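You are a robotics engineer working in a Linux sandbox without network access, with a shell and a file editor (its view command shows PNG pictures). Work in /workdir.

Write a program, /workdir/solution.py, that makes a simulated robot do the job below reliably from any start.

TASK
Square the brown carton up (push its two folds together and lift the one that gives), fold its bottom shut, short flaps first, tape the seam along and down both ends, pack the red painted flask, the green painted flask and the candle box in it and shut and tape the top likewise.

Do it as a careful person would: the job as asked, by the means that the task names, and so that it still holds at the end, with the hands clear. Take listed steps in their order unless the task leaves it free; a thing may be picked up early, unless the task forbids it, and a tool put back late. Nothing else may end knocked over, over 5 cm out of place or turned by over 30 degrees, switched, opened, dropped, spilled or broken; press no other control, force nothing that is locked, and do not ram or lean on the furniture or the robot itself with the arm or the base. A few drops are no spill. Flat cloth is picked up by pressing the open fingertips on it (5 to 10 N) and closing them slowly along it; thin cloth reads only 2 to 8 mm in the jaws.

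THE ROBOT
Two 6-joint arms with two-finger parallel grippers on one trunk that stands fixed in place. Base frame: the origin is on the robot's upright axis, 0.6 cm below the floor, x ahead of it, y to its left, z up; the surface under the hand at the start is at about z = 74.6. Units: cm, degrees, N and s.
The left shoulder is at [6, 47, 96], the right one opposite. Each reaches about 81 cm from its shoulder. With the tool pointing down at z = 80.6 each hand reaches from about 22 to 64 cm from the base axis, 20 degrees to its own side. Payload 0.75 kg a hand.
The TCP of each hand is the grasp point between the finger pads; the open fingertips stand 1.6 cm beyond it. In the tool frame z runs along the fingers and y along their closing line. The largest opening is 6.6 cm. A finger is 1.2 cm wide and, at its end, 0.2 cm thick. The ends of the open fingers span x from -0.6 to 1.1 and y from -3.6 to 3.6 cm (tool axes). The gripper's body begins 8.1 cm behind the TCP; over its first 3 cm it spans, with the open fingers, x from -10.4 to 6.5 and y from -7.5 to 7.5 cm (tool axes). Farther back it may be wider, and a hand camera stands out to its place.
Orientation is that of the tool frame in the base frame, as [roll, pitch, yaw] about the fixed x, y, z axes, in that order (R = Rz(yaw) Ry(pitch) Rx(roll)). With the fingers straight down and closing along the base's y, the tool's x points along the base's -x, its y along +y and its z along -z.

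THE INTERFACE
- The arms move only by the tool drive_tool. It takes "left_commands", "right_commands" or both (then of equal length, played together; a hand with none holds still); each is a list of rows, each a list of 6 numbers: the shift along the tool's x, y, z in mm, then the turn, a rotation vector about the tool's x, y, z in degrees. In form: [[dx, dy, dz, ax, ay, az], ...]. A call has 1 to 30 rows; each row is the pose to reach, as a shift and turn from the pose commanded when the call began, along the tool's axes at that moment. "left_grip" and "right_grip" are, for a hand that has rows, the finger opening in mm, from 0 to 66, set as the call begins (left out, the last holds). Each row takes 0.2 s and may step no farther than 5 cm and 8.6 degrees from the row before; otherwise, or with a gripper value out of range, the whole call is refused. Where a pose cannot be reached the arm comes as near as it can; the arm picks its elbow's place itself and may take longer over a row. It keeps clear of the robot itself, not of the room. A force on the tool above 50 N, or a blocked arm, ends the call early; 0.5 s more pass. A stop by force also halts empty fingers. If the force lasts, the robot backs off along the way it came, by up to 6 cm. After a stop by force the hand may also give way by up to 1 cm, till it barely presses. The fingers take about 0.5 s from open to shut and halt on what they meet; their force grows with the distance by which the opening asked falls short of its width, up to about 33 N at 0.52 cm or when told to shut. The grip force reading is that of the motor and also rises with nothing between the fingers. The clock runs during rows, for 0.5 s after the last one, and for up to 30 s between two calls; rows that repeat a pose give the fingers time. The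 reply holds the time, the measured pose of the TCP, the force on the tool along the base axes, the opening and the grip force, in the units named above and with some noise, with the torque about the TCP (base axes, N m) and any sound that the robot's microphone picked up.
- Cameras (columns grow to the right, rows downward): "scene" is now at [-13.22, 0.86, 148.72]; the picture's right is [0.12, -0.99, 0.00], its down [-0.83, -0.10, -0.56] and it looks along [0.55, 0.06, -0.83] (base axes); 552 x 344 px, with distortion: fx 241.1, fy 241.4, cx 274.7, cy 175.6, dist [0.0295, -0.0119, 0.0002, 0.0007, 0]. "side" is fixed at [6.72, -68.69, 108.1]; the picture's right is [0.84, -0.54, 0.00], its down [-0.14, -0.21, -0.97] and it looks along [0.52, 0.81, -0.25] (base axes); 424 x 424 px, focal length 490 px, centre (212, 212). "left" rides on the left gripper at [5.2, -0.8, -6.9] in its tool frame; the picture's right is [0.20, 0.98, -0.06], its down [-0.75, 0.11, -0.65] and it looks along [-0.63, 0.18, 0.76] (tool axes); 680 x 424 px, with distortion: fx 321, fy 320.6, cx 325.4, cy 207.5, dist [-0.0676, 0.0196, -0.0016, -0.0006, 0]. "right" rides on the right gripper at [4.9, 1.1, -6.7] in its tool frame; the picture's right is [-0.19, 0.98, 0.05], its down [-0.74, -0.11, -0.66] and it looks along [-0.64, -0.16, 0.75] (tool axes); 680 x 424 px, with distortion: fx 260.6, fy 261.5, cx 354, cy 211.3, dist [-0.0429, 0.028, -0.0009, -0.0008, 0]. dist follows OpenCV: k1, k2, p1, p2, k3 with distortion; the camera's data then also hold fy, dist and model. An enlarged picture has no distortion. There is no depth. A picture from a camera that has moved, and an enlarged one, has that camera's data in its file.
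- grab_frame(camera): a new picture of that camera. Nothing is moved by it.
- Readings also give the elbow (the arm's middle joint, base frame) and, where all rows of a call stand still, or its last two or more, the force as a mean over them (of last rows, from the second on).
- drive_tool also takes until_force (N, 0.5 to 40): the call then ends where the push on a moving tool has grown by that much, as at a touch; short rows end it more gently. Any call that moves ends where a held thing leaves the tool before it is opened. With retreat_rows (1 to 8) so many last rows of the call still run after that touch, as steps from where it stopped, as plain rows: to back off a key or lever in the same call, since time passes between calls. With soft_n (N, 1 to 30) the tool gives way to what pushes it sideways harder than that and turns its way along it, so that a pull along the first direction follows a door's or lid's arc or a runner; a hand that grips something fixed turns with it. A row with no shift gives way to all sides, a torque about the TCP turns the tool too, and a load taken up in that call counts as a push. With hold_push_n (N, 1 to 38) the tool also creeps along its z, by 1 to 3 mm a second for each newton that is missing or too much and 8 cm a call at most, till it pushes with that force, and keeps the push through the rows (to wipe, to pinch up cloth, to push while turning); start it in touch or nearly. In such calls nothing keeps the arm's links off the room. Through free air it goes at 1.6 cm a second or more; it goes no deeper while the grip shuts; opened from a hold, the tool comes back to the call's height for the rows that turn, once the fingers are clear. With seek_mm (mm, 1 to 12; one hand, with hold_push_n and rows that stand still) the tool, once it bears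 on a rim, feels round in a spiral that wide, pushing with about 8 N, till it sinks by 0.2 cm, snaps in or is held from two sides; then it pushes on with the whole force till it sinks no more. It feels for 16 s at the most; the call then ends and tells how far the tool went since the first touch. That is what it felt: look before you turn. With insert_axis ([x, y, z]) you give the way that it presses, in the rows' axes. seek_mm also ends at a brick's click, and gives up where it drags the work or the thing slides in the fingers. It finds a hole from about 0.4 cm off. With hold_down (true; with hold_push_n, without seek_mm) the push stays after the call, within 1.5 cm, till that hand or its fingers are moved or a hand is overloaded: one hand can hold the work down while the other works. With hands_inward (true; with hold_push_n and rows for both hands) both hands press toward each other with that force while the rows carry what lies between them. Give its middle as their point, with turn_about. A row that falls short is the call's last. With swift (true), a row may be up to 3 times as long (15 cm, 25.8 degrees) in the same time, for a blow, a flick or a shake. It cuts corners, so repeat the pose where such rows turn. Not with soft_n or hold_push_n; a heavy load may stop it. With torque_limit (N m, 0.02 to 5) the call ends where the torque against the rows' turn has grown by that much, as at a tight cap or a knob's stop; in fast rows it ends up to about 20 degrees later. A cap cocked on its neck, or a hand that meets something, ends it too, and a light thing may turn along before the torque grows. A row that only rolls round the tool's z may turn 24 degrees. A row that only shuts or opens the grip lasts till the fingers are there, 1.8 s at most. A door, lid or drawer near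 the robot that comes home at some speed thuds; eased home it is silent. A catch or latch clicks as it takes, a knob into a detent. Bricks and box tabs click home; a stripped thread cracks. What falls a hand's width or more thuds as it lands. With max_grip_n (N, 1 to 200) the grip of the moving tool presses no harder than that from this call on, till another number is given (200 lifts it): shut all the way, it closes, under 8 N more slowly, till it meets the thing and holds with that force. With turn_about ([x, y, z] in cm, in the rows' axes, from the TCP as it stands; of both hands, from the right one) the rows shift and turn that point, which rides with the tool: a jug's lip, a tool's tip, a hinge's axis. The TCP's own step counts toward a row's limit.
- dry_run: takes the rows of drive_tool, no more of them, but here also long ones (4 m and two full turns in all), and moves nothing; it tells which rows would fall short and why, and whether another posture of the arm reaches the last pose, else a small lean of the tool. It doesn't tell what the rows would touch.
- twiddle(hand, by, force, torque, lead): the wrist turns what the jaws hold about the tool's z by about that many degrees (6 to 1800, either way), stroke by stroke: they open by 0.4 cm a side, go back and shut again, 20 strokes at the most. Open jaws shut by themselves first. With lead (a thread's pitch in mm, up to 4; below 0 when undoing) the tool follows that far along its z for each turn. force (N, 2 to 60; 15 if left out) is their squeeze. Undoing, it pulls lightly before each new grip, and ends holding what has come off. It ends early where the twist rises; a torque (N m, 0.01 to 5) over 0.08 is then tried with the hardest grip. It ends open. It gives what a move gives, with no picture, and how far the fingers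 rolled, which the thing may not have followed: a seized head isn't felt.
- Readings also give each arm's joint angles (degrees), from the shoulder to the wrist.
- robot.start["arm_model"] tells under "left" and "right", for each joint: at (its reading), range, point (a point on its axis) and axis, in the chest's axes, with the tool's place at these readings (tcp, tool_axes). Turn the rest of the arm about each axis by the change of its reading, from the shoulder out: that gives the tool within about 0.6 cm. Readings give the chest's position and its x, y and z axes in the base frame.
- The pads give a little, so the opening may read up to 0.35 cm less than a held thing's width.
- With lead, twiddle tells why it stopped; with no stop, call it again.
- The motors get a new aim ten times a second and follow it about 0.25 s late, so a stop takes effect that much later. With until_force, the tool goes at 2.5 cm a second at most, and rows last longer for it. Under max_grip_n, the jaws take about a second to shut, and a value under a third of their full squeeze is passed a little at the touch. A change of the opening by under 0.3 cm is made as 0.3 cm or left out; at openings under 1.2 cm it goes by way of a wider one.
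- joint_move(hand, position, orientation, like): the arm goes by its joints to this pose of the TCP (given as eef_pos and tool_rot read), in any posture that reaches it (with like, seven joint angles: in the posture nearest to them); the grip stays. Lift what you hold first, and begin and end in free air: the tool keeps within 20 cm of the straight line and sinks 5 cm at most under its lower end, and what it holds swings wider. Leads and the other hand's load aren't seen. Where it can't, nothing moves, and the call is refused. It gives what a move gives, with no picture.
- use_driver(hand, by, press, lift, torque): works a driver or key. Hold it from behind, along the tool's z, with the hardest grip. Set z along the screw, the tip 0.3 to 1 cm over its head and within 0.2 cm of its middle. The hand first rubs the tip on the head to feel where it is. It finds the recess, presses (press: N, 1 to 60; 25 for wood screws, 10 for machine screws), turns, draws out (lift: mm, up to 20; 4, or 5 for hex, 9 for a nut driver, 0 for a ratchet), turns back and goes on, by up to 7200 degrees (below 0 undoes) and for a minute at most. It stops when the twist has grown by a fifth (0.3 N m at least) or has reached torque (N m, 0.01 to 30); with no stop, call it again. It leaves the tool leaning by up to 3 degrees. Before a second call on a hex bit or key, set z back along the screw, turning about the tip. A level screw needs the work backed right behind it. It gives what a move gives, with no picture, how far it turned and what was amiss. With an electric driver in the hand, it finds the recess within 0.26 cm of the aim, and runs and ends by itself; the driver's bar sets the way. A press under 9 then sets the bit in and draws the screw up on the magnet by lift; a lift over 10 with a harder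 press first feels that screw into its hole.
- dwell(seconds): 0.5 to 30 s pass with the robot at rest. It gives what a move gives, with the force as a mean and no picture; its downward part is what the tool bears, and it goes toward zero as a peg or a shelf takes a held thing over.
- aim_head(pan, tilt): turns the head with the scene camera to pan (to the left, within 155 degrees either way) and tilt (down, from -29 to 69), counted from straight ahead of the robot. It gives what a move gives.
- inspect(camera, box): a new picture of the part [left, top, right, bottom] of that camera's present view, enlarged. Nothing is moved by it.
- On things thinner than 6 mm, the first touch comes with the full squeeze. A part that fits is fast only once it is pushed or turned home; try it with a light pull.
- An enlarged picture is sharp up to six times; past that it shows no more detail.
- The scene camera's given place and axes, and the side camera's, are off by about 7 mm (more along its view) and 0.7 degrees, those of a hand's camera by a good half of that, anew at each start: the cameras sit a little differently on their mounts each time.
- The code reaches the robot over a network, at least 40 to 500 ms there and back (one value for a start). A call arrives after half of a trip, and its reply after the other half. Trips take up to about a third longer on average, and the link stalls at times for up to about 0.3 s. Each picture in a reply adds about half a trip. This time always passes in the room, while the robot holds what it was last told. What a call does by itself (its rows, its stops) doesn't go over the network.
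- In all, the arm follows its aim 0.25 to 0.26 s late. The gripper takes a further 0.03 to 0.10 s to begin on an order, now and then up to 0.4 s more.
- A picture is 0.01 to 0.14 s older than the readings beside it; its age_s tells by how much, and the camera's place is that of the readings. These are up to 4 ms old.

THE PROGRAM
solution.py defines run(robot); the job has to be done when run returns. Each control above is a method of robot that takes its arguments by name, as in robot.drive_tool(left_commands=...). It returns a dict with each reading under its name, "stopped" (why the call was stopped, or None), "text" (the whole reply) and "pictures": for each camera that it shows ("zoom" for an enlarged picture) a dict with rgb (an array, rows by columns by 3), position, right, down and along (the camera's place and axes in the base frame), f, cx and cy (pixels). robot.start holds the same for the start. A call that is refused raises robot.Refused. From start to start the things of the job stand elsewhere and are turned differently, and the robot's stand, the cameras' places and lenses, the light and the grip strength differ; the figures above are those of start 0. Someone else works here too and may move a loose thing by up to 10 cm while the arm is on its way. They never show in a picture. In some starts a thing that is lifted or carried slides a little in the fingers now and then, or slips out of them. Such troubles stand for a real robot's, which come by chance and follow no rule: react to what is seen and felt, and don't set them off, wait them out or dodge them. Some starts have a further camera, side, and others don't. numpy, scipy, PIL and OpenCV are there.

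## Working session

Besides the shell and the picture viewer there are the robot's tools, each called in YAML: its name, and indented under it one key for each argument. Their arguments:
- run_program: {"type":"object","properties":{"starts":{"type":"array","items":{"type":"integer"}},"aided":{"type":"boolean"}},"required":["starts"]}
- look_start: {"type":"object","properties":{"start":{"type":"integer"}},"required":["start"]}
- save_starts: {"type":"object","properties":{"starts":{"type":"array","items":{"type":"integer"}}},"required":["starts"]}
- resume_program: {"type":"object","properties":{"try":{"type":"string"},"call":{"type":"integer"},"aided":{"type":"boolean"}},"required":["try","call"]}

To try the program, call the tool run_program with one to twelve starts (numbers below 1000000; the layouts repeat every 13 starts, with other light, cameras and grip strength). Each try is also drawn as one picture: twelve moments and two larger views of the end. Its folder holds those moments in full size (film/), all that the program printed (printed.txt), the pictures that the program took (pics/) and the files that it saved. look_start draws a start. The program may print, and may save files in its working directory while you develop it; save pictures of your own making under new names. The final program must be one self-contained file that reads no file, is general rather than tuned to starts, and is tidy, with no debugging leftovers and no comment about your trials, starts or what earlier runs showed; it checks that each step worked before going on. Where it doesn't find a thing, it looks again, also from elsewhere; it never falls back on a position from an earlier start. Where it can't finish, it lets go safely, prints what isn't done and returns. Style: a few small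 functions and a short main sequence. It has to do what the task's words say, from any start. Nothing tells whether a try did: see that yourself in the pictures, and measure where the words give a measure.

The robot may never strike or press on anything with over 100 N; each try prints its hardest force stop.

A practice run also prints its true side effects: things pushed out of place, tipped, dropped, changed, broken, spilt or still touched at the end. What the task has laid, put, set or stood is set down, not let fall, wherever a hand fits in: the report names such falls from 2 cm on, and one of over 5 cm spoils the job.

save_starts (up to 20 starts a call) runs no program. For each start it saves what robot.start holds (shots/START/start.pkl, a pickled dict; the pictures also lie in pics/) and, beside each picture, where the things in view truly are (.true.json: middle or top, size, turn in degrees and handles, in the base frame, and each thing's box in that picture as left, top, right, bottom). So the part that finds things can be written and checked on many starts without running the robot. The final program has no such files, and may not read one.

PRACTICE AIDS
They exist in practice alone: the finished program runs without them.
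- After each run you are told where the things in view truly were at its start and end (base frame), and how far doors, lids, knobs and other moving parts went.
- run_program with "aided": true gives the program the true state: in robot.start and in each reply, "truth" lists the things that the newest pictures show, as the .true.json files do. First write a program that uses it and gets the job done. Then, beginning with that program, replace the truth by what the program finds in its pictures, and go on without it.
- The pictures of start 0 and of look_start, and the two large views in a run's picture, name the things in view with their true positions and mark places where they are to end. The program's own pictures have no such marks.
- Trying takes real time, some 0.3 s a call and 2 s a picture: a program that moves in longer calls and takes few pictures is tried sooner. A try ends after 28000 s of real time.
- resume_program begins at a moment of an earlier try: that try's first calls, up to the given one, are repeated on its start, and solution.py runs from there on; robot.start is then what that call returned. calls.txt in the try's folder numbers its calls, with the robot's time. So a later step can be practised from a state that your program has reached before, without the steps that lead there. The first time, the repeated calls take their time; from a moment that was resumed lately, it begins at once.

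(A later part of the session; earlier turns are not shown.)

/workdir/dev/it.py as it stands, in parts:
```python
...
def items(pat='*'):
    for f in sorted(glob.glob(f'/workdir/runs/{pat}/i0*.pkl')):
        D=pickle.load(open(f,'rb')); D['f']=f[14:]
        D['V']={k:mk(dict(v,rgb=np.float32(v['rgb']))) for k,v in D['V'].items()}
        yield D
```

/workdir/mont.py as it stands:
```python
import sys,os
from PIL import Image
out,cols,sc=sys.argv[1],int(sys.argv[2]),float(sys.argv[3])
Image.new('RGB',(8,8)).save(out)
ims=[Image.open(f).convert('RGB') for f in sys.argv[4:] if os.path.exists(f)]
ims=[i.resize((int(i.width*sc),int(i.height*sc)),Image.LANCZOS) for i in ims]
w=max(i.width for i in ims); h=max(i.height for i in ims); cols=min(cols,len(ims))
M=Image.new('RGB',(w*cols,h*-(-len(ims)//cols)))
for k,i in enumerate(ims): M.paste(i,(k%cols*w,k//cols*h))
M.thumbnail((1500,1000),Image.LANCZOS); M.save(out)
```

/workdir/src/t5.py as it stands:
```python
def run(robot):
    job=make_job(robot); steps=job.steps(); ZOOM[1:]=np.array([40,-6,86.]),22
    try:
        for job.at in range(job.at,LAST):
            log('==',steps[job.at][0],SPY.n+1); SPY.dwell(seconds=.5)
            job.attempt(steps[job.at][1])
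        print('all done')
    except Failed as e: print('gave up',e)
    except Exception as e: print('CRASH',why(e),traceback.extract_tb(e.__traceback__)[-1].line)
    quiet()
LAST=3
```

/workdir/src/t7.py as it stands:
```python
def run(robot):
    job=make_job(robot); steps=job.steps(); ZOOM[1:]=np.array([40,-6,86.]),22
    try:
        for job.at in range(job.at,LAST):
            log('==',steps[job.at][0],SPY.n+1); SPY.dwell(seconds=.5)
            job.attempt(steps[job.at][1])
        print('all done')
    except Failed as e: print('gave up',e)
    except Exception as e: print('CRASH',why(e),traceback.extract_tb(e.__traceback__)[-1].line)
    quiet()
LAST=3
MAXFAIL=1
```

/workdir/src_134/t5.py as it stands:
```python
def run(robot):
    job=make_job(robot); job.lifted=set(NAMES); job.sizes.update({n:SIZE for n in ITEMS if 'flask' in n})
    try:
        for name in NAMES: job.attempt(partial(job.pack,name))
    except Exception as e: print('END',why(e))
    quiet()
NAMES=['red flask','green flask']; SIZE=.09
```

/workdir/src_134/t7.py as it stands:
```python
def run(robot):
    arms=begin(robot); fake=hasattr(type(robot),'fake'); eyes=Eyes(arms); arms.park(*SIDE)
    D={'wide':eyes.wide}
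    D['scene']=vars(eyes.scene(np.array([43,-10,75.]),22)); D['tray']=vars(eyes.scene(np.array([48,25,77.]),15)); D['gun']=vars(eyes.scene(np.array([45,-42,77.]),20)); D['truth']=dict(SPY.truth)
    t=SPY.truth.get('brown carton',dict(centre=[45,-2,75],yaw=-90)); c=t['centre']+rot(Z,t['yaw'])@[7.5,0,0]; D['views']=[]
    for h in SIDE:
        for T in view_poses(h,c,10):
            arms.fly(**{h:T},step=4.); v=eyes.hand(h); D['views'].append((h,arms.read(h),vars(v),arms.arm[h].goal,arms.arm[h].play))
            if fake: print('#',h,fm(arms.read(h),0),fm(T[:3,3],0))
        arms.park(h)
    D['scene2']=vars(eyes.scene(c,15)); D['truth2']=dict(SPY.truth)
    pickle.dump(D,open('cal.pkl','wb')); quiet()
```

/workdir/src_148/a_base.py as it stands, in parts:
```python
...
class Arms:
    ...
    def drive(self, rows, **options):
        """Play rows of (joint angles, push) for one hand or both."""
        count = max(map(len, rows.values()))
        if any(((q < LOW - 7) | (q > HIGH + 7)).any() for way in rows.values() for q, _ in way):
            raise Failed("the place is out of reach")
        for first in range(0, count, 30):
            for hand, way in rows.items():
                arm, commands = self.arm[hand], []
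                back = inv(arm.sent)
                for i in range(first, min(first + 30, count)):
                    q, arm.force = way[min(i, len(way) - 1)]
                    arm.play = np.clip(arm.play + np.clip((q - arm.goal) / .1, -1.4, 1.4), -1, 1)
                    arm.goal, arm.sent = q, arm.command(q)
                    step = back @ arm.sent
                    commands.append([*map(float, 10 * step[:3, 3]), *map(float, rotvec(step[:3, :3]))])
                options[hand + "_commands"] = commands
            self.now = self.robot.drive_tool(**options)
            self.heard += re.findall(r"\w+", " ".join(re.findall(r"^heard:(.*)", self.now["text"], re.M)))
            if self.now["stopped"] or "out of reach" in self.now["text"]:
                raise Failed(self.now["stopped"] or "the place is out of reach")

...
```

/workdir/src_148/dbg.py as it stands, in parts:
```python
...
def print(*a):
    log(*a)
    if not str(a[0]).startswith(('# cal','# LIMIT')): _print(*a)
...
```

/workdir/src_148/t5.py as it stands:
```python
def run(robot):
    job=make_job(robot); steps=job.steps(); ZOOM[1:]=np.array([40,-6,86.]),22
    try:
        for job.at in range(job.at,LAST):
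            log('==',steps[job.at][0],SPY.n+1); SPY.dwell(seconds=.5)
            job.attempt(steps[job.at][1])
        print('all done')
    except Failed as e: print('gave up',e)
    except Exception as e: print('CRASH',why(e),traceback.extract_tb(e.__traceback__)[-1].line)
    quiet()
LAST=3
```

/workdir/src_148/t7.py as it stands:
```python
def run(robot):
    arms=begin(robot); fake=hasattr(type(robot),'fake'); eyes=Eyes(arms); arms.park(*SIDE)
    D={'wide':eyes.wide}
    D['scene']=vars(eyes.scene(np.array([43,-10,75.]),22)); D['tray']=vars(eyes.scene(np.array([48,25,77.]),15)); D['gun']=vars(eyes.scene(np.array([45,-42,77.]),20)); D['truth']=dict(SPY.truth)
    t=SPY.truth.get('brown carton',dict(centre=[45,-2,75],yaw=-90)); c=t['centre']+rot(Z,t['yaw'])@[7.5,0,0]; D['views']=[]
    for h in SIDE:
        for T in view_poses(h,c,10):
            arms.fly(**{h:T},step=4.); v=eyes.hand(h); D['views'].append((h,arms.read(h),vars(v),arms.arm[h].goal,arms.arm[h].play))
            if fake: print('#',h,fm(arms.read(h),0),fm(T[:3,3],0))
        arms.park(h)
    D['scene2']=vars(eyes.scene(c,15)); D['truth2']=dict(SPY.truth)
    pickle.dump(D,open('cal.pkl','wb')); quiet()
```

View /tmp/a.png

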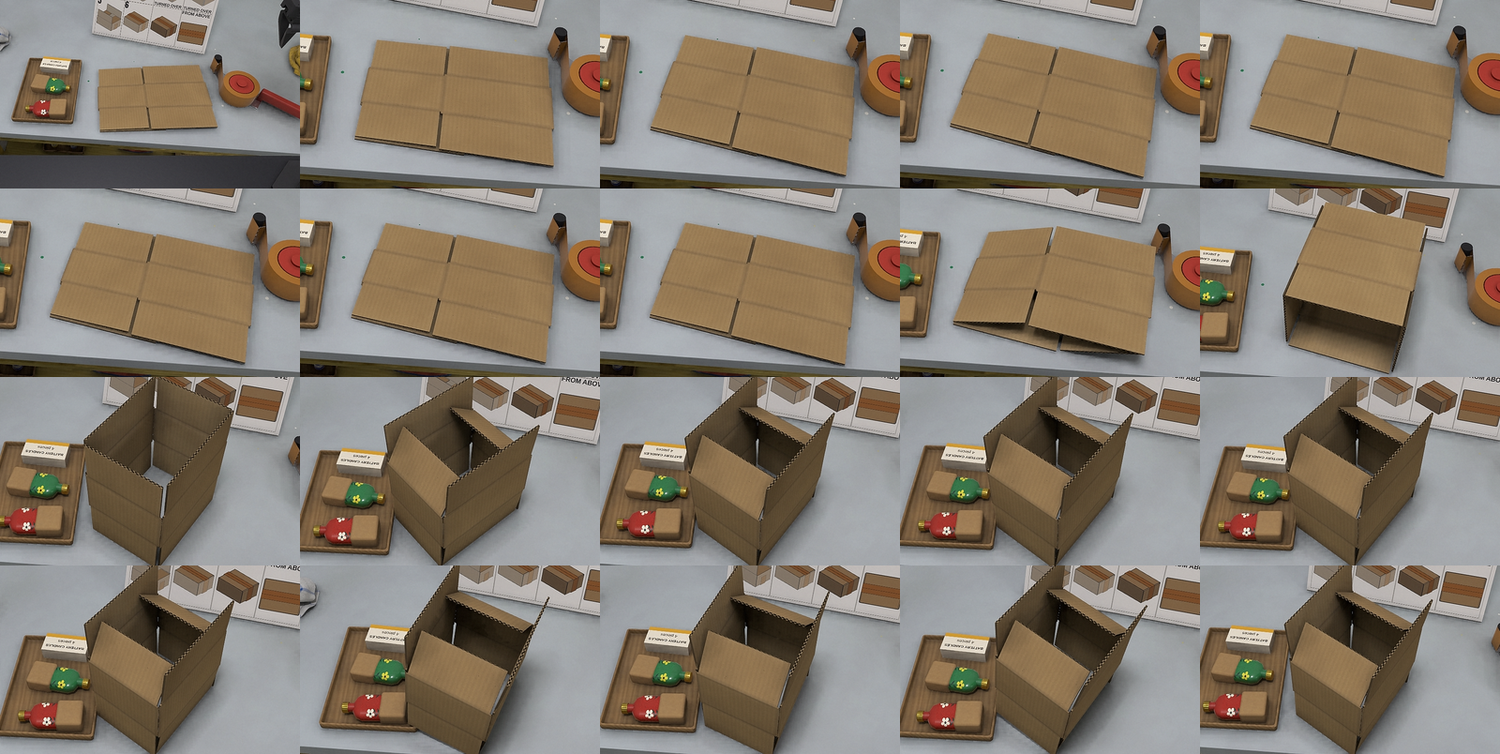

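```bash
cd /workdir && cat src/t5.py | tail -2 && (cat src/t5.py; echo MAXFAIL=1) > src/t7.py && ./mk.sh src/t7.py
```

```text
    quiet()
LAST=3
```

run_program:
  starts: [166]
  aided: true

```text
start 166: the program ran to its end; ended at 708 s after 322 calls; force stops 0; side effects: none; picture: runs/151_start166/film.png
truly, at the start (base frame, cm): brown carton middle [41.9, -7.1, 73.8], turned -88.0 degrees; red painted flask middle [36.4, 18.4, 75.8], turned 90.0 degrees; brown carton inside top [38.0, -7.3, 81.5], turned -88.0 degrees; green painted flask middle [45.2, 17.8, 75.8], turned -101.0 degrees; candle box middle [54.1, 17.4, 75.6], turned 82.0 degrees; order tray middle [45.1, 18.8, 74.5], turned -93.0 degrees; brown carton left bottom flap middle [33.9, -4.9, 74.5], turned to 0.0 degrees (shut 90.0, open 0.0); brown carton front bottom flap middle [33.6, -7.4, 73.8], turned to 0.0 degrees (shut 90.0, open 0.0); brown carton back bottom flap middle [34.1, -22.4, 74.7], turned to 0.0 degrees (shut 90.0, open 0.0); brown carton left wall middle [41.9, -4.6, 74.5], turned to 2.0 degrees (shut 90.0, open 0.0); brown carton right bottom flap middle [34.6, -24.9, 74.1], turned to -0.0 degrees (shut 90.0, open 0.0); brown carton back wall middle [42.5, -22.1, 74.7], turned to 178.0 degrees (shut 90.0, open 0.0); brown carton left top flap middle [49.8, -4.3, 74.5], turned to 0.0 degrees (shut 90.0, open 0.0); brown carton right wall middle [42.6, -24.6, 74.1], turned to 2.0 degrees (shut 90.0, open 0.0); brown carton front top flap middle [50.3, -6.8, 73.8], turned to 0.0 degrees (shut 90.0, open 0.0); brown carton back top flap middle [50.9, -21.8, 74.7], turned to 0.0 degrees (shut 90.0, open 0.0)
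truly, at the end (base frame, cm): brown carton middle [44.5, 0.5, 85.8], turned 143.0 degrees; red painted flask middle [36.4, 18.4, 75.8], turned 90.0 degrees; brown carton inside top [39.9, -5.6, 89.8], turned 143.0 degrees; green painted flask middle [45.2, 17.8, 75.8], turned -101.0 degrees; candle box middle [54.1, 17.4, 75.6], turned 82.0 degrees; order tray middle [45.1, 18.8, 74.5], turned -93.0 degrees
truly, parts that move: brown carton left bottom flap turns from 90 (shut) to 0 (open) degrees: 0 at the start, 0 to 94.5 on the way, 90 at the end; brown carton front bottom flap turns from 90 (shut) to 0 (open) degrees: 0 at the start, 0 to 90.6 on the way, 90.3 at the end; brown carton back bottom flap turns from 90 (shut) to 0 (open) degrees: 0 at the start, -9.1 to 90.3 on the way, 90.3 at the end; brown carton left wall turns from 90 (shut) to 0 (open) degrees: 2 at the start, 2 to 135 on the way, 89.4 at the end; brown carton right bottom flap turns from 90 (shut) to 0 (open) degrees: -0 at the start, -0.1 to 97.4 on the way, 90 at the end; brown carton back wall turns from 90 (shut) to 0 (open) degrees: 178 at the start, 45 to 178 on the way, 90.6 at the end; brown carton left top flap turns from 90 (shut) to 0 (open) degrees: 0 at the start, 0 to 0 on the way, 0 at the end; brown carton right wall turns from 90 (shut) to 0 (open) degrees: 2 at the start, 2 to 135 on the way, 89.4 at the end
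FAILED 167 square the carton does not stay square
Trying again at 363 s: the carton does not stay square.
all done
```

```bash
cd /workdir && grep -E '^(# c|slid|135|stood|# box|short|reseat|FAILED|sq 99|left off)' runs/151_start166/log.txt | sed 's/\.0 90//' | cut -c1-130; cat v.py | head -30
```

```text
# carton [9] 42.0,-14.9,75.2 -88 (2,-0) s1.00
# cal 0.8,0.9,1.0,1.0,1.0 dq -1.7,0.3,0.1,1.3,2.5,-1.2 0.2,0.1,0.3,1.9,-3.7,-3.3
# carton [59] 42.9,-13.9,74.1 -87 (1.78) s1.00
slid [65] C 43.3,-8.0,73.8 -99.0 0 W2 b0,0,0,0 t0,0,0,0 l-0.3,-0.5,0.1 r1.2,-0.7,0.2  
# carton [70] 42.9,-14.8,74.1 -99 (1.68) s1.00
slid [76] C 43.9,-8.5,73.8 -104.0 0 l0.2,-0.1,0.2 r1.2,-0.9,0.3 
# carton [81] 42.8,-15.2,74.1 -105 (1.60) s0.99
slid [87] C 44.3,-8.8,73.8 -107.0 0 l0.6,0.2,0.2 r1.2,-0.9,0.2 
# carton [92] 42.7,-15.3,74.1 -107 (1.70) s1.00
slid [98] C 44.3,-8.7,73.8 -108.0 0 l0.8,0.3,0.2 r1.1,-0.9,0.3 
# carton [103] 42.6,-15.2,74.1 -107 (1.66) s1.00
slid [109] C 44.0,-8.5,73.8 -107.0 0 l1.7,0.9,0.2 r1.0,-0.4,0.2 
# carton [114] 42.5,-15.0,74.1 -106 (1.69) s1.00
slid [120] C 43.9,-8.5,73.8 -107.0 0 l1.7,0.7,0.2 r1.1,-0.3,0.3 
# carton [125] 42.4,-15.0,74.1 -106 (1.69) s1.00
slid [131] C 43.7,-8.4,73.8 -106.0 0 l1.6,0.7,0.2 
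# carton [136] 42.3,-14.9,74.1 -105 (1.65) s1.00
slid [142] C 43.5,-8.3,73.8 -106.0 0 l1.6,0.8,0.2 
# carton [147] 42.0,-14.9,74.1 -105 (1.66) s0.99
FAILED 167 square the carton does not stay square
# carton [178] 42.3,-13.9,74.1 -106 (22.38) s0.96
sq 99 6 [184] C 42.0,-12.4,73.8 -108.0 0 W105 l-0.8,-0.8,0.0 r-0.3,0.5,-0.4 
sq 99 4 [186] C 42.0,-12.5,73.8 -108.0 0 l-0.7,-0.8,-0.1 r-0.2,0.6,-0.4 
left off [188] W107 l-0.1,0.1,-0.4 r-0.3,0.4,-0.4 
135 [192] C 41.9,-12.3,73.9 -109.0 0 W135 l-0.1,0.1,0.1 r-0.6,-0.6,-0.0 
# carton [198] 40.7,-18.6,74.1 -107 (91.69) s0.77
stood [206] C 44.8,1.1,85.9 143 W92 t0,0,5,0 l-0.2,0.1,0.2 r-0.0,0.0,0.1 
# box [212] 40.4,-4.8,90.2 145 (89,-1,2,-2) s0.87
short 50 [216] C 44.6,0.5,85.8 143 W90 b51,49,0,0 t0,0,1,0 l-0.3,-0.2,-0.3 r0.1,-0.1,-0.3 
reseat [218] C 44.6,0.6,85.8 143 W89 b24,23,0,0 t0,0,2,0 l-0.0,-0.1,-0.1 r0.1,-0.0,-0.0 
short 90 [220] C 44.6,0.5,85.8 143 b93,97,0,0 t0,0,1,0 l0.1,-0.1,-0.4 r0.1,-0.2,-0.4 
# box [255] 40.4,-4.8,90.2 144 (92,90,91,90) s0.97
# confirm -0.0,0.0 0.96
# box [315] 40.3,-4.9,90.2 144 (91,90,89,90) s0.85
import sys,glob,pickle,time,json
exec(''.join(open(f).read() for f in sorted(glob.glob('/workdir/src/[a-f]_*.py'))))
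np.set_printoptions(precision=2,suppress=True,linewidth=200)
def fm(v,n=1): return ','.join(f'{x:.{n}f}' for x in v)
def mk(d):
    v=View.__new__(View); vars(v).update(d); return v
def draw(view,parts=None,col=(0,255,0),im=None,k=1):
    if im is None: im=cv2.resize(np.uint8(np.clip(view.rgb[...,::-1]*190,0,255)),None,fx=k,fy=k)
    if parts is not None:
        w,n=outline(view,parts,4)
        for p in view.project(w@np.vstack(parts)): cv2.circle(im,tuple(np.int32(16*((p.clip(-999,9999)+.5)*k-.5))),12,col,-1,cv2.LINE_AA,4)
    return im
def grey(a): return cv2.cvtColor(np.uint8(np.clip(np.nan_to_num(a,nan=.3)*200,0,255)),cv2.COLOR_GRAY2BGR)
def sheet(ims,cols,k=1.,f='/tmp/a.png'):
    H=max(i.shape[0] for i in ims);W=max(i.shape[1] for i in ims); S=np.zeros((H*-(-len(ims)//cols),W*cols,3),np.uint8)
    for n,i in enumerate(ims): S[n//cols*H:n//cols*H+i.shape[0],n%cols*W:n%cols*W+i.shape[1]]=i
    cv2.imwrite(f,cv2.resize(S,None,fx=k,fy=k,interpolation=cv2.INTER_AREA))
CAL=sorted(glob.glob('/workdir/runs/06[89]*/cal.pkl'))
def true_flat(t):
    n=[k for k in('brown carton','left wall','back wall') if k in t][0]
    a=[v for k,v in t.items() if k in('brown carton','inside top')][0]['yaw']
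    f=[np.array(t[k]['centre']) for k in('left bottom flap','back bottom flap','left top flap','back top flap')]; a=heading(f[1]+f[3]-f[0]-f[2])
    return pose(t['brown carton']['centre']+rot(Z,a)@[7.5,0,-.18],rot(Z,a))
def load(f):
    D=pickle.load(open(f,'rb')); x=pickle.load(open('/workdir/ba.pkl','rb'))[f]; W0=camera_pose(D['wide']); F=true_flat(D['truth'])@pose(.62*Z)
    G=F@inv(F@pose(x[:3],rot(Z,x[3])))
    for k in 'scene','tray','gun','scene2': D[k]=mk(D[k]); D[k].pose=G@W0@nudge(x[4:10])@inv(W0)@D[k].pose
    D['table']=F[2,3]-.62; D['F']=F
    return D
def tp(t): return pose(t['centre'],rot(Z,t['yaw']))
```

```bash
cd /workdir && cat > solution.py <<'E'
def run(robot):
    r=robot.grab_frame(camera='scene')
    print([(t['name'][13:],t.get('now') if t.get('now') is not None else (t['centre'],t.get('yaw'),t.get('tilt'))) for t in r['truth'] if 'carton' in t['name']])
    robot.aim_head(pan=150,tilt=-20)
E
cp solution.py stub_truth.py; sed -n 164,198p runs/150_start166/calls.txt | tr '\n' ';' | sed 's/drive_tool/d/g'; P=runs/150_start166/pics; python3 mont.py /tmp/a.png 3 .95 $P/155_zoom.png $P/173_zoom.png $P/201_zoom.png
```

```text
164 382.1 s d;165 382.3 s inspect;166 384.0 s inspect;167 389.4 s d;168 394.4 s d;169 396.2 s d;170 398.3 s d;171 405.1 s d;172 406.1 s d;173 407.9 s d;174 409.5 s d;175 411.0 s d;176 414.0 s d;177 414.2 s inspect;178 416.5 s inspect;179 421.0 s d;180 423.3 s d;181 428.2 s d;182 432.1 s d;183 438.7 s d;184 441.2 s d;185 442.6 s d;186 445.1 s d;187 446.8 s d;188 450.1 s d;189 451.1 s joint_move;190 452.9 s d;191 453.9 s joint_move;192 455.6 s d;193 460.2 s d;194 462.9 s d;195 468.0 s d;196 471.9 s d;197 472.2 s inspect;198 474.6 s inspect;
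```

resume_program:
  try: "150_start166"
  call: 178
  aided: true

```text
start 166: the program crashed; ended at 417 s after 1 calls; force stops 0; side effects: none; picture: runs/152_start166/film.png
truly, at the start (base frame, cm): brown carton middle [41.9, -7.1, 73.8], turned -88.0 degrees; red painted flask middle [36.4, 18.4, 75.8], turned 90.0 degrees; brown carton inside top [38.0, -7.3, 81.5], turned -88.0 degrees; green painted flask middle [45.2, 17.8, 75.8], turned -101.0 degrees; candle box middle [54.1, 17.4, 75.6], turned 82.0 degrees; order tray middle [45.1, 18.8, 74.5], turned -93.0 degrees; brown carton left bottom flap middle [33.9, -4.9, 74.5], turned to 0.0 degrees (shut 90.0, open 0.0); brown carton front bottom flap middle [33.6, -7.4, 73.8], turned to 0.0 degrees (shut 90.0, open 0.0); brown carton back bottom flap middle [34.1, -22.4, 74.7], turned to 0.0 degrees (shut 90.0, open 0.0); brown carton left wall middle [41.9, -4.6, 74.5], turned to 2.0 degrees (shut 90.0, open 0.0); brown carton right bottom flap middle [34.6, -24.9, 74.1], turned to -0.0 degrees (shut 90.0, open 0.0); brown carton back wall middle [42.5, -22.1, 74.7], turned to 178.0 degrees (shut 90.0, open 0.0); brown carton left top flap middle [49.8, -4.3, 74.5], turned to 0.0 degrees (shut 90.0, open 0.0); brown carton right wall middle [42.6, -24.6, 74.1], turned to 2.0 degrees (shut 90.0, open 0.0); brown carton front top flap middle [50.3, -6.8, 73.8], turned to 0.0 degrees (shut 90.0, open 0.0); brown carton back top flap middle [50.9, -21.8, 74.7], turned to 0.0 degrees (shut 90.0, open 0.0)
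truly, at the end (base frame, cm): brown carton middle [44.3, 0.8, 85.8], turned 144.0 degrees; red painted flask middle [36.4, 18.4, 75.8], turned 90.0 degrees; brown carton inside top [39.8, -5.4, 89.8], turned 144.0 degrees; green painted flask middle [45.2, 17.8, 75.8], turned -101.0 degrees; candle box middle [54.1, 17.4, 75.6], turned 82.0 degrees; brown carton back bottom flap middle [35.4, -11.7, 94.2], turned to 0.1 degrees (shut 90.0, open 0.0); red tape gun middle [41.9, -44.6, 76.5], turned 52.0 degrees; brown carton left bottom flap middle [48.1, -11.5, 93.8], turned to 0.3 degrees (shut 90.0, open 0.0); brown carton back wall middle [35.4, -11.7, 85.8], turned to 89.4 degrees (shut 90.0, open 0.0); brown carton left wall middle [48.1, -11.5, 85.8], turned to 90.6 degrees (shut 90.0, open 0.0); brown carton right bottom flap middle [31.7, 0.6, 93.8], turned to 0.0 degrees (shut 90.0, open 0.0); order tray middle [45.1, 18.8, 74.5], turned -93.0 degrees; brown carton back top flap middle [35.4, -11.7, 77.4], turned to 0.2 degrees (shut 90.0, open 0.0); brown carton front bottom flap middle [44.3, 0.8, 94.2], turned to 0.7 degrees (shut 90.0, open 0.0)
truly, parts that move: brown carton left bottom flap turns from 90 (shut) to 0 (open) degrees: 0 at the start, 0 to 0.4 on the way, 0.3 at the end; brown carton front bottom flap turns from 90 (shut) to 0 (open) degrees: 0 at the start, 0 to 0.8 on the way, 0.7 at the end; brown carton back bottom flap turns from 90 (shut) to 0 (open) degrees: 0 at the start, -9 to 0.7 on the way, 0.1 at the end; brown carton left wall turns from 90 (shut) to 0 (open) degrees: 2 at the start, 2 to 135 on the way, 90.6 at the end; brown carton right bottom flap turns from 90 (shut) to 0 (open) degrees: -0 at the start, -0.1 to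 0.2 on the way, 0 at the end; brown carton back wall turns from 90 (shut) to 0 (open) degrees: 178 at the start, 45 to 178 on the way, 89.4 at the end; brown carton left top flap turns from 90 (shut) to 0 (open) degrees: 0 at the start, 0 to 0 on the way, 0 at the end; brown carton right wall turns from 90 (shut) to 0 (open) degrees: 2 at the start, 2 to 135 on the way, 90.6 at the end
Traceback (most recent call last):
  File "solution.py", line 3, in run
    print([(t['name'][13:],t.get('now') if t.get('now') is not None else (t['centre'],t.get('yaw'),t.get('tilt'))) for t in r['truth'] if 'carton' in t['name']])
                                                                          ~^^^^^^^^^^
KeyError: 'centre'
```

View /tmp/a.png

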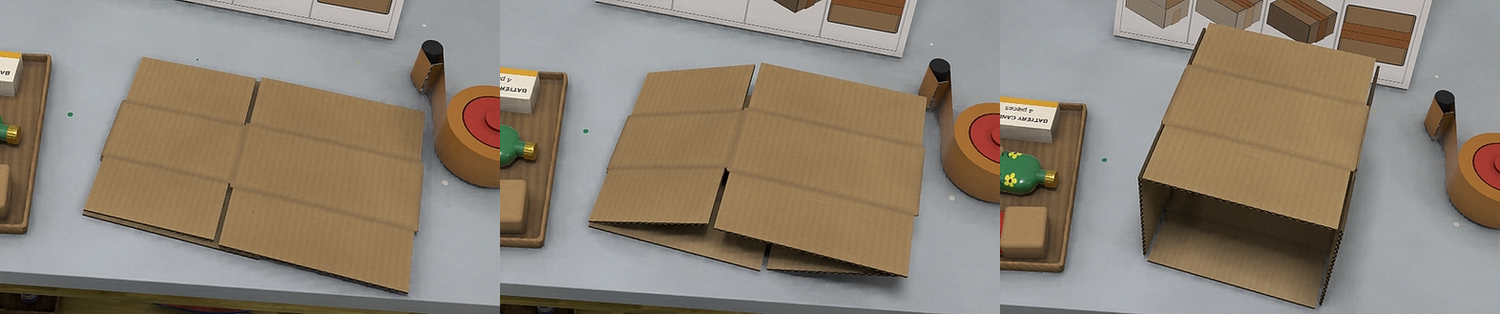

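```bash
cd /workdir && cat > solution.py <<'E'
import cv2
def run(robot):
    print([l for l in robot.start['text'].split('\n') if 'joint angles' in l or 'reach' in l or 'eef' in l or 'ft_force' in l or 'width' in l])
    robot.grab_frame(camera='scene')
    cv2.imwrite('z0.png',robot.inspect(camera='scene',box=[215,95,385,225])['pictures']['zoom']['rgb'][...,::-1])
    for i,c in enumerate(('left','right','side')):
        try: cv2.imwrite(f'z{i+1}.png',robot.grab_frame(camera=c)['pictures'][c]['rgb'][...,::-1])
        except robot.Refused: pass
E
cp solution.py stub_truth.py
```

```text
(no output)
```

resume_program:
  try: "150_start166"
  call: 184

```text
start 166: the program ran to its end; ended at 443 s after 5 calls; force stops 0; side effects: carton left bottom is still touched; picture: runs/153_start166/film.png
truly, at the start (base frame, cm): brown carton middle [41.9, -7.1, 73.8], turned -88.0 degrees; red painted flask middle [36.4, 18.4, 75.8], turned 90.0 degrees; brown carton inside top [38.0, -7.3, 81.5], turned -88.0 degrees; green painted flask middle [45.2, 17.8, 75.8], turned -101.0 degrees; candle box middle [54.1, 17.4, 75.6], turned 82.0 degrees; order tray middle [45.1, 18.8, 74.5], turned -93.0 degrees; brown carton left bottom flap middle [33.9, -4.9, 74.5], turned to 0.0 degrees (shut 90.0, open 0.0); brown carton front bottom flap middle [33.6, -7.4, 73.8], turned to 0.0 degrees (shut 90.0, open 0.0); brown carton back bottom flap middle [34.1, -22.4, 74.7], turned to 0.0 degrees (shut 90.0, open 0.0); brown carton left wall middle [41.9, -4.6, 74.5], turned to 2.0 degrees (shut 90.0, open 0.0); brown carton right bottom flap middle [34.6, -24.9, 74.1], turned to -0.0 degrees (shut 90.0, open 0.0); brown carton back wall middle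 [42.5, -22.1, 74.7], turned to 178.0 degrees (shut 90.0, open 0.0); brown carton left top flap middle [49.8, -4.3, 74.5], turned to 0.0 degrees (shut 90.0, open 0.0); brown carton right wall middle [42.6, -24.6, 74.1], turned to 2.0 degrees (shut 90.0, open 0.0); brown carton front top flap middle [50.3, -6.8, 73.8], turned to 0.0 degrees (shut 90.0, open 0.0); brown carton back top flap middle [50.9, -21.8, 74.7], turned to 0.0 degrees (shut 90.0, open 0.0)
truly, at the end (base frame, cm): brown carton middle [44.5, 0.2, 85.8], turned 148.0 degrees; brown carton inside top [40.4, -6.3, 89.7], turned 148.0 degrees; green painted flask middle [45.2, 17.8, 75.8], turned -101.0 degrees; candle box middle [54.1, 17.4, 75.6], turned 82.0 degrees; brown carton left bottom flap middle [45.5, -8.9, 91.5], turned to 66.6 degrees (shut 90.0, open 0.0); brown carton back bottom flap middle [34.2, -12.4, 94.1], turned to -14.5 degrees (shut 90.0, open 0.0); brown carton right bottom flap middle [33.7, -2.5, 91.4], turned to 67.7 degrees (shut 90.0, open 0.0); brown carton front bottom flap middle [44.9, 1.0, 94.1], turned to -13.5 degrees (shut 90.0, open 0.0); brown carton right wall middle [30.9, -0.3, 85.8], turned to 82.2 degrees (shut 90.0, open 0.0); brown carton back wall middle [34.7, -11.6, 85.8], turned to 97.8 degrees (shut 90.0, open 0.0); brown carton left wall middle [48.2, -11.1, 85.8], turned to 82.2 degrees (shut 90.0, open 0.0); brown carton right top flap middle [30.9, -0.3, 77.8], turned to -0.0 degrees (shut 90.0, open 0.0); brown carton back top flap middle [34.6, -11.8, 77.4], turned to -3.5 degrees (shut 90.0, open 0.0); brown carton front top flap middle [44.3, -0.1, 77.4], turned to 5.2 degrees (shut 90.0, open 0.0); brown carton left top flap middle [48.2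, -11.1, 77.8], turned to 0.0 degrees (shut 90.0, open 0.0); order tray middle [45.1, 18.8, 74.5], turned -93.0 degrees
truly, parts that move: brown carton left bottom flap turns from 90 (shut) to 0 (open) degrees: 0 at the start, 0 to 66.6 on the way, 66.6 at the end; brown carton front bottom flap turns from 90 (shut) to 0 (open) degrees: 0 at the start, -13.5 to 0.7 on the way, -13.5 at the end; brown carton back bottom flap turns from 90 (shut) to 0 (open) degrees: 0 at the start, -16.8 to 0.1 on the way, -14.5 at the end; brown carton left wall turns from 90 (shut) to 0 (open) degrees: 2 at the start, 2 to 90.6 on the way, 82.2 at the end; brown carton right bottom flap turns from 90 (shut) to 0 (open) degrees: -0 at the start, -0 to 68.9 on the way, 67.7 at the end; brown carton back wall turns from 90 (shut) to 0 (open) degrees: 178 at the start, 89.4 to 178 on the way, 97.8 at the end; brown carton left top flap turns from 90 (shut) to 0 (open) degrees: 0 at the start, 0 to 0 on the way, 0 at the end; brown carton right wall turns from 90 (shut) to 0 (open) degrees: 2 at the start, 2 to 90.6 on the way, 82.2 at the end
['left_eef_pos: [26.65, 3.62, 94.83]', 'left_ft_force: [1.3, -6.9, -2.0]', 'left_grip_width: 0.0', 'left_joint angles: [75.5, 8.1, 0.0, 118.5, -77.2, 27.8, 101.7]', 'right_eef_pos: [40.28, -7.96, 94.25]', 'right_ft_force: [-0.7, -1.7, 24.8]', 'right_grip_width: 6.6', 'right_joint angles: [49.8, 35.3, 0.0, 60.1, -2.9, 84.9, -1.3]']
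```

resume_program:
  try: "150_start166"
  call: 188

```text
start 166: the program ran to its end; ended at 452 s after 5 calls; force stops 1, the hardest at 50 N; side effects: carton left bottom is still touched; carton right bottom is still touched; carton front bottom is still touched; picture: runs/154_start166/film.png
truly, at the start (base frame, cm): brown carton middle [41.9, -7.1, 73.8], turned -88.0 degrees; red painted flask middle [36.4, 18.4, 75.8], turned 90.0 degrees; brown carton inside top [38.0, -7.3, 81.5], turned -88.0 degrees; green painted flask middle [45.2, 17.8, 75.8], turned -101.0 degrees; candle box middle [54.1, 17.4, 75.6], turned 82.0 degrees; order tray middle [45.1, 18.8, 74.5], turned -93.0 degrees; brown carton left bottom flap middle [33.9, -4.9, 74.5], turned to 0.0 degrees (shut 90.0, open 0.0); brown carton front bottom flap middle [33.6, -7.4, 73.8], turned to 0.0 degrees (shut 90.0, open 0.0); brown carton back bottom flap middle [34.1, -22.4, 74.7], turned to 0.0 degrees (shut 90.0, open 0.0); brown carton left wall middle [41.9, -4.6, 74.5], turned to 2.0 degrees (shut 90.0, open 0.0); brown carton right bottom flap middle [34.6, -24.9, 74.1], turned to -0.0 degrees (shut 90.0, open 0.0); brown carton back wall middle [42.5, -22.1, 74.7], turned to 178.0 degrees (shut 90.0, open 0.0); brown carton left top flap middle [49.8, -4.3, 74.5], turned to 0.0 degrees (shut 90.0, open 0.0); brown carton right wall middle [42.6, -24.6, 74.1], turned to 2.0 degrees (shut 90.0, open 0.0); brown carton front top flap middle [50.3, -6.8, 73.8], turned to 0.0 degrees (shut 90.0, open 0.0); brown carton back top flap middle [50.9, -21.8, 74.7], turned to 0.0 degrees (shut 90.0, open 0.0)
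truly, at the end (base frame, cm): brown carton middle [43.6, -1.7, 85.9], turned 142.0 degrees; red painted flask middle [36.4, 18.4, 75.8], turned 90.0 degrees; brown carton inside top [38.9, -7.8, 89.7], turned 142.0 degrees; green painted flask middle [45.2, 17.8, 75.8], turned -101.0 degrees; candle box middle [54.1, 17.4, 75.6], turned 82.0 degrees; brown carton left bottom flap middle [43.7, -11.4, 89.8], turned to 91.1 degrees (shut 90.0, open 0.0); brown carton front bottom flap middle [43.6, -1.9, 94.3], turned to -0.6 degrees (shut 90.0, open 0.0); brown carton right bottom flap middle [32.5, -3.2, 92.8], turned to 43.3 degrees (shut 90.0, open 0.0); brown carton back bottom flap middle [33.5, -13.8, 94.0], turned to -3.2 degrees (shut 90.0, open 0.0); brown carton back wall middle [33.6, -13.4, 85.6], turned to 92.6 degrees (shut 90.0, open 0.0); brown carton left wall middle [46.6, -13.8, 85.6], turned to 87.4 degrees (shut 90.0, open 0.0); brown carton right wall middle [30.5, -1.3, 85.9], turned to 87.4 degrees (shut 90.0, open 0.0); brown carton back top flap middle [34.4, -12.3, 77.4], turned to 17.4 degrees (shut 90.0, open 0.0); brown carton front top flap middle [43.6, -1.4, 77.6], turned to -0.2 degrees (shut 90.0, open 0.0); brown carton left top flap middle [46.7, -13.6, 77.6], turned to 0.2 degrees (shut 90.0, open 0.0); brown carton right top flap middle [30.6, -1.1, 77.9], turned to -0.0 degrees (shut 90.0, open 0.0)
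truly, parts that move: brown carton left bottom flap turns from 90 (shut) to 0 (open) degrees: 0 at the start, 0 to 91.1 on the way, 91.1 at the end; brown carton front bottom flap turns from 90 (shut) to 0 (open) degrees: 0 at the start, -14.1 to 0 on the way, -0.6 at the end; brown carton back bottom flap turns from 90 (shut) to 0 (open) degrees: 0 at the start, -15.4 to 0 on the way, -3.2 at the end; brown carton left wall turns from 90 (shut) to 0 (open) degrees: 2 at the start, 2 to 87.4 on the way, 87.4 at the end; brown carton right bottom flap turns from 90 (shut) to 0 (open) degrees: -0 at the start, -0 to 68.3 on the way, 43.3 at the end; brown carton back wall turns from 90 (shut) to 0 (open) degrees: 178 at the start, 92.6 to 178 on the way, 92.6 at the end; brown carton left top flap turns from 90 (shut) to 0 (open) degrees: 0 at the start, 0 to 0.2 on the way, 0.2 at the end; brown carton right wall turns from 90 (shut) to 0 (open) degrees: 2 at the start, 2 to 87.4 on the way, 87.4 at the end
['left_eef_pos: [36.7, 0.6, 96.86]', 'left_ft_force: [-3.6, -5.2, 1.3]', 'left_grip_width: 2.2', 'left_joint angles: [73.3, 26.3, 0.0, 98.6, -92.1, 53.8, 83.2]', 'right_eef_pos: [40.2, -8.91, 91.62]', 'right_ft_force: [0.3, 0.0, -0.5]', 'right_grip_width: 6.6', 'right_joint angles: [49.1, 37.8, 0.0, 60.9, -2.6, 85.9, -0.4]']
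```

```bash
cd /workdir && ls runs/153_start166/z*.png runs/154_start166/z*.png; python3 mont.py /tmp/a.png 3 .72 runs/153_start166/z[012].png runs/154_start166/z[012].png
```

```text
runs/153_start166/z0.png
runs/153_start166/z1.png
runs/153_start166/z2.png
runs/153_start166/z3.png
runs/154_start166/z0.png
runs/154_start166/z1.png
runs/154_start166/z2.png
runs/154_start166/z3.png
```

View /tmp/a.png

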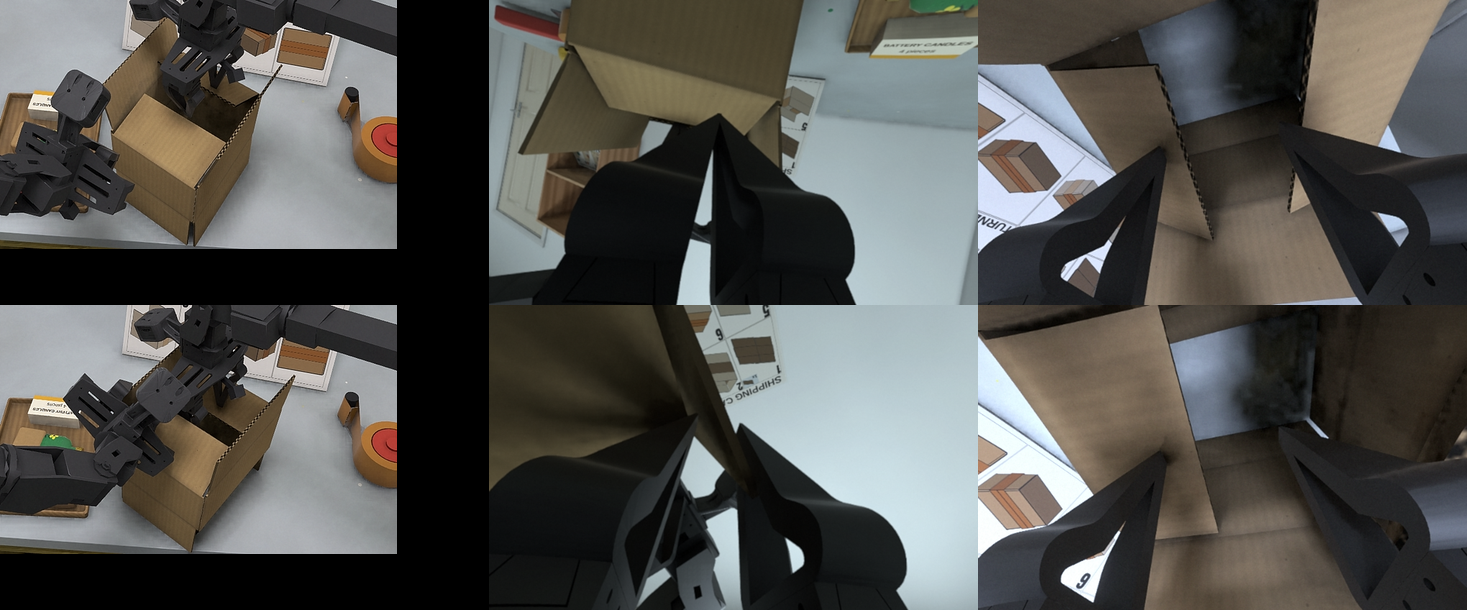

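```bash
cd /workdir && cat > solution.py <<'E'
def run(robot):
    print([l.split(': ')[1] for l in robot.start['text'].split('\n') if 'eef' in l or 'ft_force' in l])
    T={}
    for c in 'scene','left','right','side':
        try: T.update({t['name']:t for t in robot.grab_frame(camera=c)['truth']})
        except robot.Refused: pass
    print([(k[13:],t['now']) for k,t in T.items() if 'now' in t and ('bottom' in k or 'right wall' in k)],T['brown carton']['centre'],T['brown carton']['yaw'])
    robot.aim_head(pan=150,tilt=-20)
E
cp solution.py stub_truth2.py
```

```text
(no output)
```

resume_program:
  try: "150_start166"
  call: 181
  aided: true

```text
start 166: the program ran to its end; ended at 433 s after 5 calls; force stops 0; side effects: carton left bottom is still touched; carton right bottom is still touched; picture: runs/155_start166/film.png
truly, at the start (base frame, cm): brown carton middle [41.9, -7.1, 73.8], turned -88.0 degrees; red painted flask middle [36.4, 18.4, 75.8], turned 90.0 degrees; brown carton inside top [38.0, -7.3, 81.5], turned -88.0 degrees; green painted flask middle [45.2, 17.8, 75.8], turned -101.0 degrees; candle box middle [54.1, 17.4, 75.6], turned 82.0 degrees; order tray middle [45.1, 18.8, 74.5], turned -93.0 degrees; brown carton left bottom flap middle [33.9, -4.9, 74.5], turned to 0.0 degrees (shut 90.0, open 0.0); brown carton front bottom flap middle [33.6, -7.4, 73.8], turned to 0.0 degrees (shut 90.0, open 0.0); brown carton back bottom flap middle [34.1, -22.4, 74.7], turned to 0.0 degrees (shut 90.0, open 0.0); brown carton left wall middle [41.9, -4.6, 74.5], turned to 2.0 degrees (shut 90.0, open 0.0); brown carton right bottom flap middle [34.6, -24.9, 74.1], turned to -0.0 degrees (shut 90.0, open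 0.0); brown carton back wall middle [42.5, -22.1, 74.7], turned to 178.0 degrees (shut 90.0, open 0.0); brown carton left top flap middle [49.8, -4.3, 74.5], turned to 0.0 degrees (shut 90.0, open 0.0); brown carton right wall middle [42.6, -24.6, 74.1], turned to 2.0 degrees (shut 90.0, open 0.0); brown carton front top flap middle [50.3, -6.8, 73.8], turned to 0.0 degrees (shut 90.0, open 0.0); brown carton back top flap middle [50.9, -21.8, 74.7], turned to 0.0 degrees (shut 90.0, open 0.0)
truly, at the end (base frame, cm): brown carton middle [44.6, 0.4, 85.8], turned 143.0 degrees; brown carton inside top [40.0, -5.7, 89.8], turned 143.0 degrees; brown carton right bottom flap middle [34.0, -1.4, 92.5], turned to 49.3 degrees (shut 90.0, open 0.0); brown carton back bottom flap middle [35.2, -11.8, 94.2], turned to 0.1 degrees (shut 90.0, open 0.0); brown carton left bottom flap middle [45.7, -9.9, 92.4], turned to 50.9 degrees (shut 90.0, open 0.0); brown carton right wall middle [31.7, 0.4, 85.8], turned to 89.0 degrees (shut 90.0, open 0.0); brown carton front bottom flap middle [44.5, 0.4, 94.2], turned to 0.7 degrees (shut 90.0, open 0.0); brown carton back wall middle [35.2, -11.8, 85.8], turned to 91.0 degrees (shut 90.0, open 0.0); brown carton left wall middle [48.1, -11.8, 85.8], turned to 89.0 degrees (shut 90.0, open 0.0); brown carton right top flap middle [31.7, 0.4, 77.8], turned to -0.0 degrees (shut 90.0, open 0.0); brown carton back top flap middle [35.3, -11.7, 77.4], turned to 1.2 degrees (shut 90.0, open 0.0); brown carton left top flap middle [48.1, -11.8, 77.8], turned to 0.0 degrees (shut 90.0, open 0.0); brown carton front top flap middle [44.6, 0.4, 77.4], turned to 0.2 degrees (shut 90.0, open 0.0); order tray middle [45.1, 18.8, 74.5],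 turned -93.0 degrees; leaflet middle [75.6, -16.8, 86.9], turned -105.0 degrees; red tape gun middle [41.9, -44.6, 76.5], turned 52.0 degrees
truly, parts that move: brown carton left bottom flap turns from 90 (shut) to 0 (open) degrees: 0 at the start, 0 to 50.9 on the way, 50.9 at the end; brown carton front bottom flap turns from 90 (shut) to 0 (open) degrees: 0 at the start, 0 to 0.7 on the way, 0.7 at the end; brown carton back bottom flap turns from 90 (shut) to 0 (open) degrees: 0 at the start, 0 to 0.1 on the way, 0.1 at the end; brown carton left wall turns from 90 (shut) to 0 (open) degrees: 2 at the start, 2 to 90.6 on the way, 89 at the end; brown carton right bottom flap turns from 90 (shut) to 0 (open) degrees: -0 at the start, -0 to 49.3 on the way, 49.3 at the end; brown carton back wall turns from 90 (shut) to 0 (open) degrees: 178 at the start, 89.4 to 178 on the way, 91 at the end; brown carton left top flap turns from 90 (shut) to 0 (open) degrees: 0 at the start, 0 to 0 on the way, 0 at the end; brown carton right wall turns from 90 (shut) to 0 (open) degrees: 2 at the start, 2 to 90.6 on the way, 89 at the end
['[31.43, -4.15, 95.62]', '[-6.2, 7.6, 3.9]', '[40.75, -9.33, 95.73]', '[-3.5, -7.9, 0.1]']
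[('right bottom flap', 49.2), ('back bottom flap', 0.1), ('left bottom flap', 50.6), ('right wall', 89.0), ('front bottom flap', 0.7)] [44.6, 0.4, 85.8] 143.0
```

resume_program:
  try: "150_start166"
  call: 182
  aided: true

```text
start 166: the program ran to its end; ended at 436 s after 5 calls; force stops 0; side effects: none; picture: runs/156_start166/film.png
truly, at the start (base frame, cm): brown carton middle [41.9, -7.1, 73.8], turned -88.0 degrees; red painted flask middle [36.4, 18.4, 75.8], turned 90.0 degrees; brown carton inside top [38.0, -7.3, 81.5], turned -88.0 degrees; green painted flask middle [45.2, 17.8, 75.8], turned -101.0 degrees; candle box middle [54.1, 17.4, 75.6], turned 82.0 degrees; order tray middle [45.1, 18.8, 74.5], turned -93.0 degrees; brown carton left bottom flap middle [33.9, -4.9, 74.5], turned to 0.0 degrees (shut 90.0, open 0.0); brown carton front bottom flap middle [33.6, -7.4, 73.8], turned to 0.0 degrees (shut 90.0, open 0.0); brown carton back bottom flap middle [34.1, -22.4, 74.7], turned to 0.0 degrees (shut 90.0, open 0.0); brown carton left wall middle [41.9, -4.6, 74.5], turned to 2.0 degrees (shut 90.0, open 0.0); brown carton right bottom flap middle [34.6, -24.9, 74.1], turned to -0.0 degrees (shut 90.0, open 0.0); brown carton back wall middle [42.5, -22.1, 74.7], turned to 178.0 degrees (shut 90.0, open 0.0); brown carton left top flap middle [49.8, -4.3, 74.5], turned to 0.0 degrees (shut 90.0, open 0.0); brown carton right wall middle [42.6, -24.6, 74.1], turned to 2.0 degrees (shut 90.0, open 0.0); brown carton front top flap middle [50.3, -6.8, 73.8], turned to 0.0 degrees (shut 90.0, open 0.0); brown carton back top flap middle [50.9, -21.8, 74.7], turned to 0.0 degrees (shut 90.0, open 0.0)
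truly, at the end (base frame, cm): brown carton middle [44.6, 0.5, 85.8], turned 143.0 degrees; red painted flask middle [36.4, 18.4, 75.8], turned 90.0 degrees; brown carton inside top [40.0, -5.7, 89.8], turned 143.0 degrees; candle box middle [54.1, 17.4, 75.6], turned 82.0 degrees; brown carton right bottom flap middle [32.8, -0.3, 93.5], turned to 22.6 degrees (shut 90.0, open 0.0); brown carton left bottom flap middle [46.8, -10.7, 93.5], turned to 23.5 degrees (shut 90.0, open 0.0); brown carton back bottom flap middle [35.1, -11.5, 94.2], turned to 0.1 degrees (shut 90.0, open 0.0); brown carton right wall middle [31.7, 0.6, 85.8], turned to 88.1 degrees (shut 90.0, open 0.0); brown carton front bottom flap middle [44.6, 0.5, 94.2], turned to 0.7 degrees (shut 90.0, open 0.0); brown carton left wall middle [48.0, -11.6, 85.8], turned to 88.1 degrees (shut 90.0, open 0.0); brown carton back wall middle [35.1, -11.5, 85.8], turned to 91.9 degrees (shut 90.0, open 0.0); brown carton right top flap middle [31.7, 0.6, 77.8], turned to -0.0 degrees (shut 90.0, open 0.0); brown carton left top flap middle [48.0, -11.6, 77.8], turned to 0.0 degrees (shut 90.0, open 0.0); brown carton back top flap middle [35.1, -11.5, 77.4], turned to 0.5 degrees (shut 90.0, open 0.0); brown carton front top flap middle [44.6, 0.4, 77.4], turned to 1.0 degrees (shut 90.0, open 0.0); order tray middle [45.1, 18.8, 74.5], turned -93.0 degrees
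truly, parts that move: brown carton left bottom flap turns from 90 (shut) to 0 (open) degrees: 0 at the start, 0 to 50.1 on the way, 23.5 at the end; brown carton front bottom flap turns from 90 (shut) to 0 (open) degrees: 0 at the start, 0 to 0.7 on the way, 0.7 at the end; brown carton back bottom flap turns from 90 (shut) to 0 (open) degrees: 0 at the start, 0 to 0.1 on the way, 0.1 at the end; brown carton left wall turns from 90 (shut) to 0 (open) degrees: 2 at the start, 2 to 90.6 on the way, 88.1 at the end; brown carton right bottom flap turns from 90 (shut) to 0 (open) degrees: -0 at the start, -0 to 49 on the way, 22.6 at the end; brown carton back wall turns from 90 (shut) to 0 (open) degrees: 178 at the start, 89.4 to 178 on the way, 91.9 at the end; brown carton left top flap turns from 90 (shut) to 0 (open) degrees: 0 at the start, 0 to 0 on the way, 0 at the end; brown carton right wall turns from 90 (shut) to 0 (open) degrees: 2 at the start, 2 to 90.6 on the way, 88.1 at the end
['[30.79, 0.29, 96.2]', '[-3.5, 5.3, 1.1]', '[42.87, -10.86, 97.72]', '[7.3, 7.0, 0.6]']
[('right bottom flap', 22.6), ('left bottom flap', 23.5), ('back bottom flap', 0.1), ('right wall', 88.1), ('front bottom flap', 0.7)] [44.6, 0.5, 85.8] 143.0
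```

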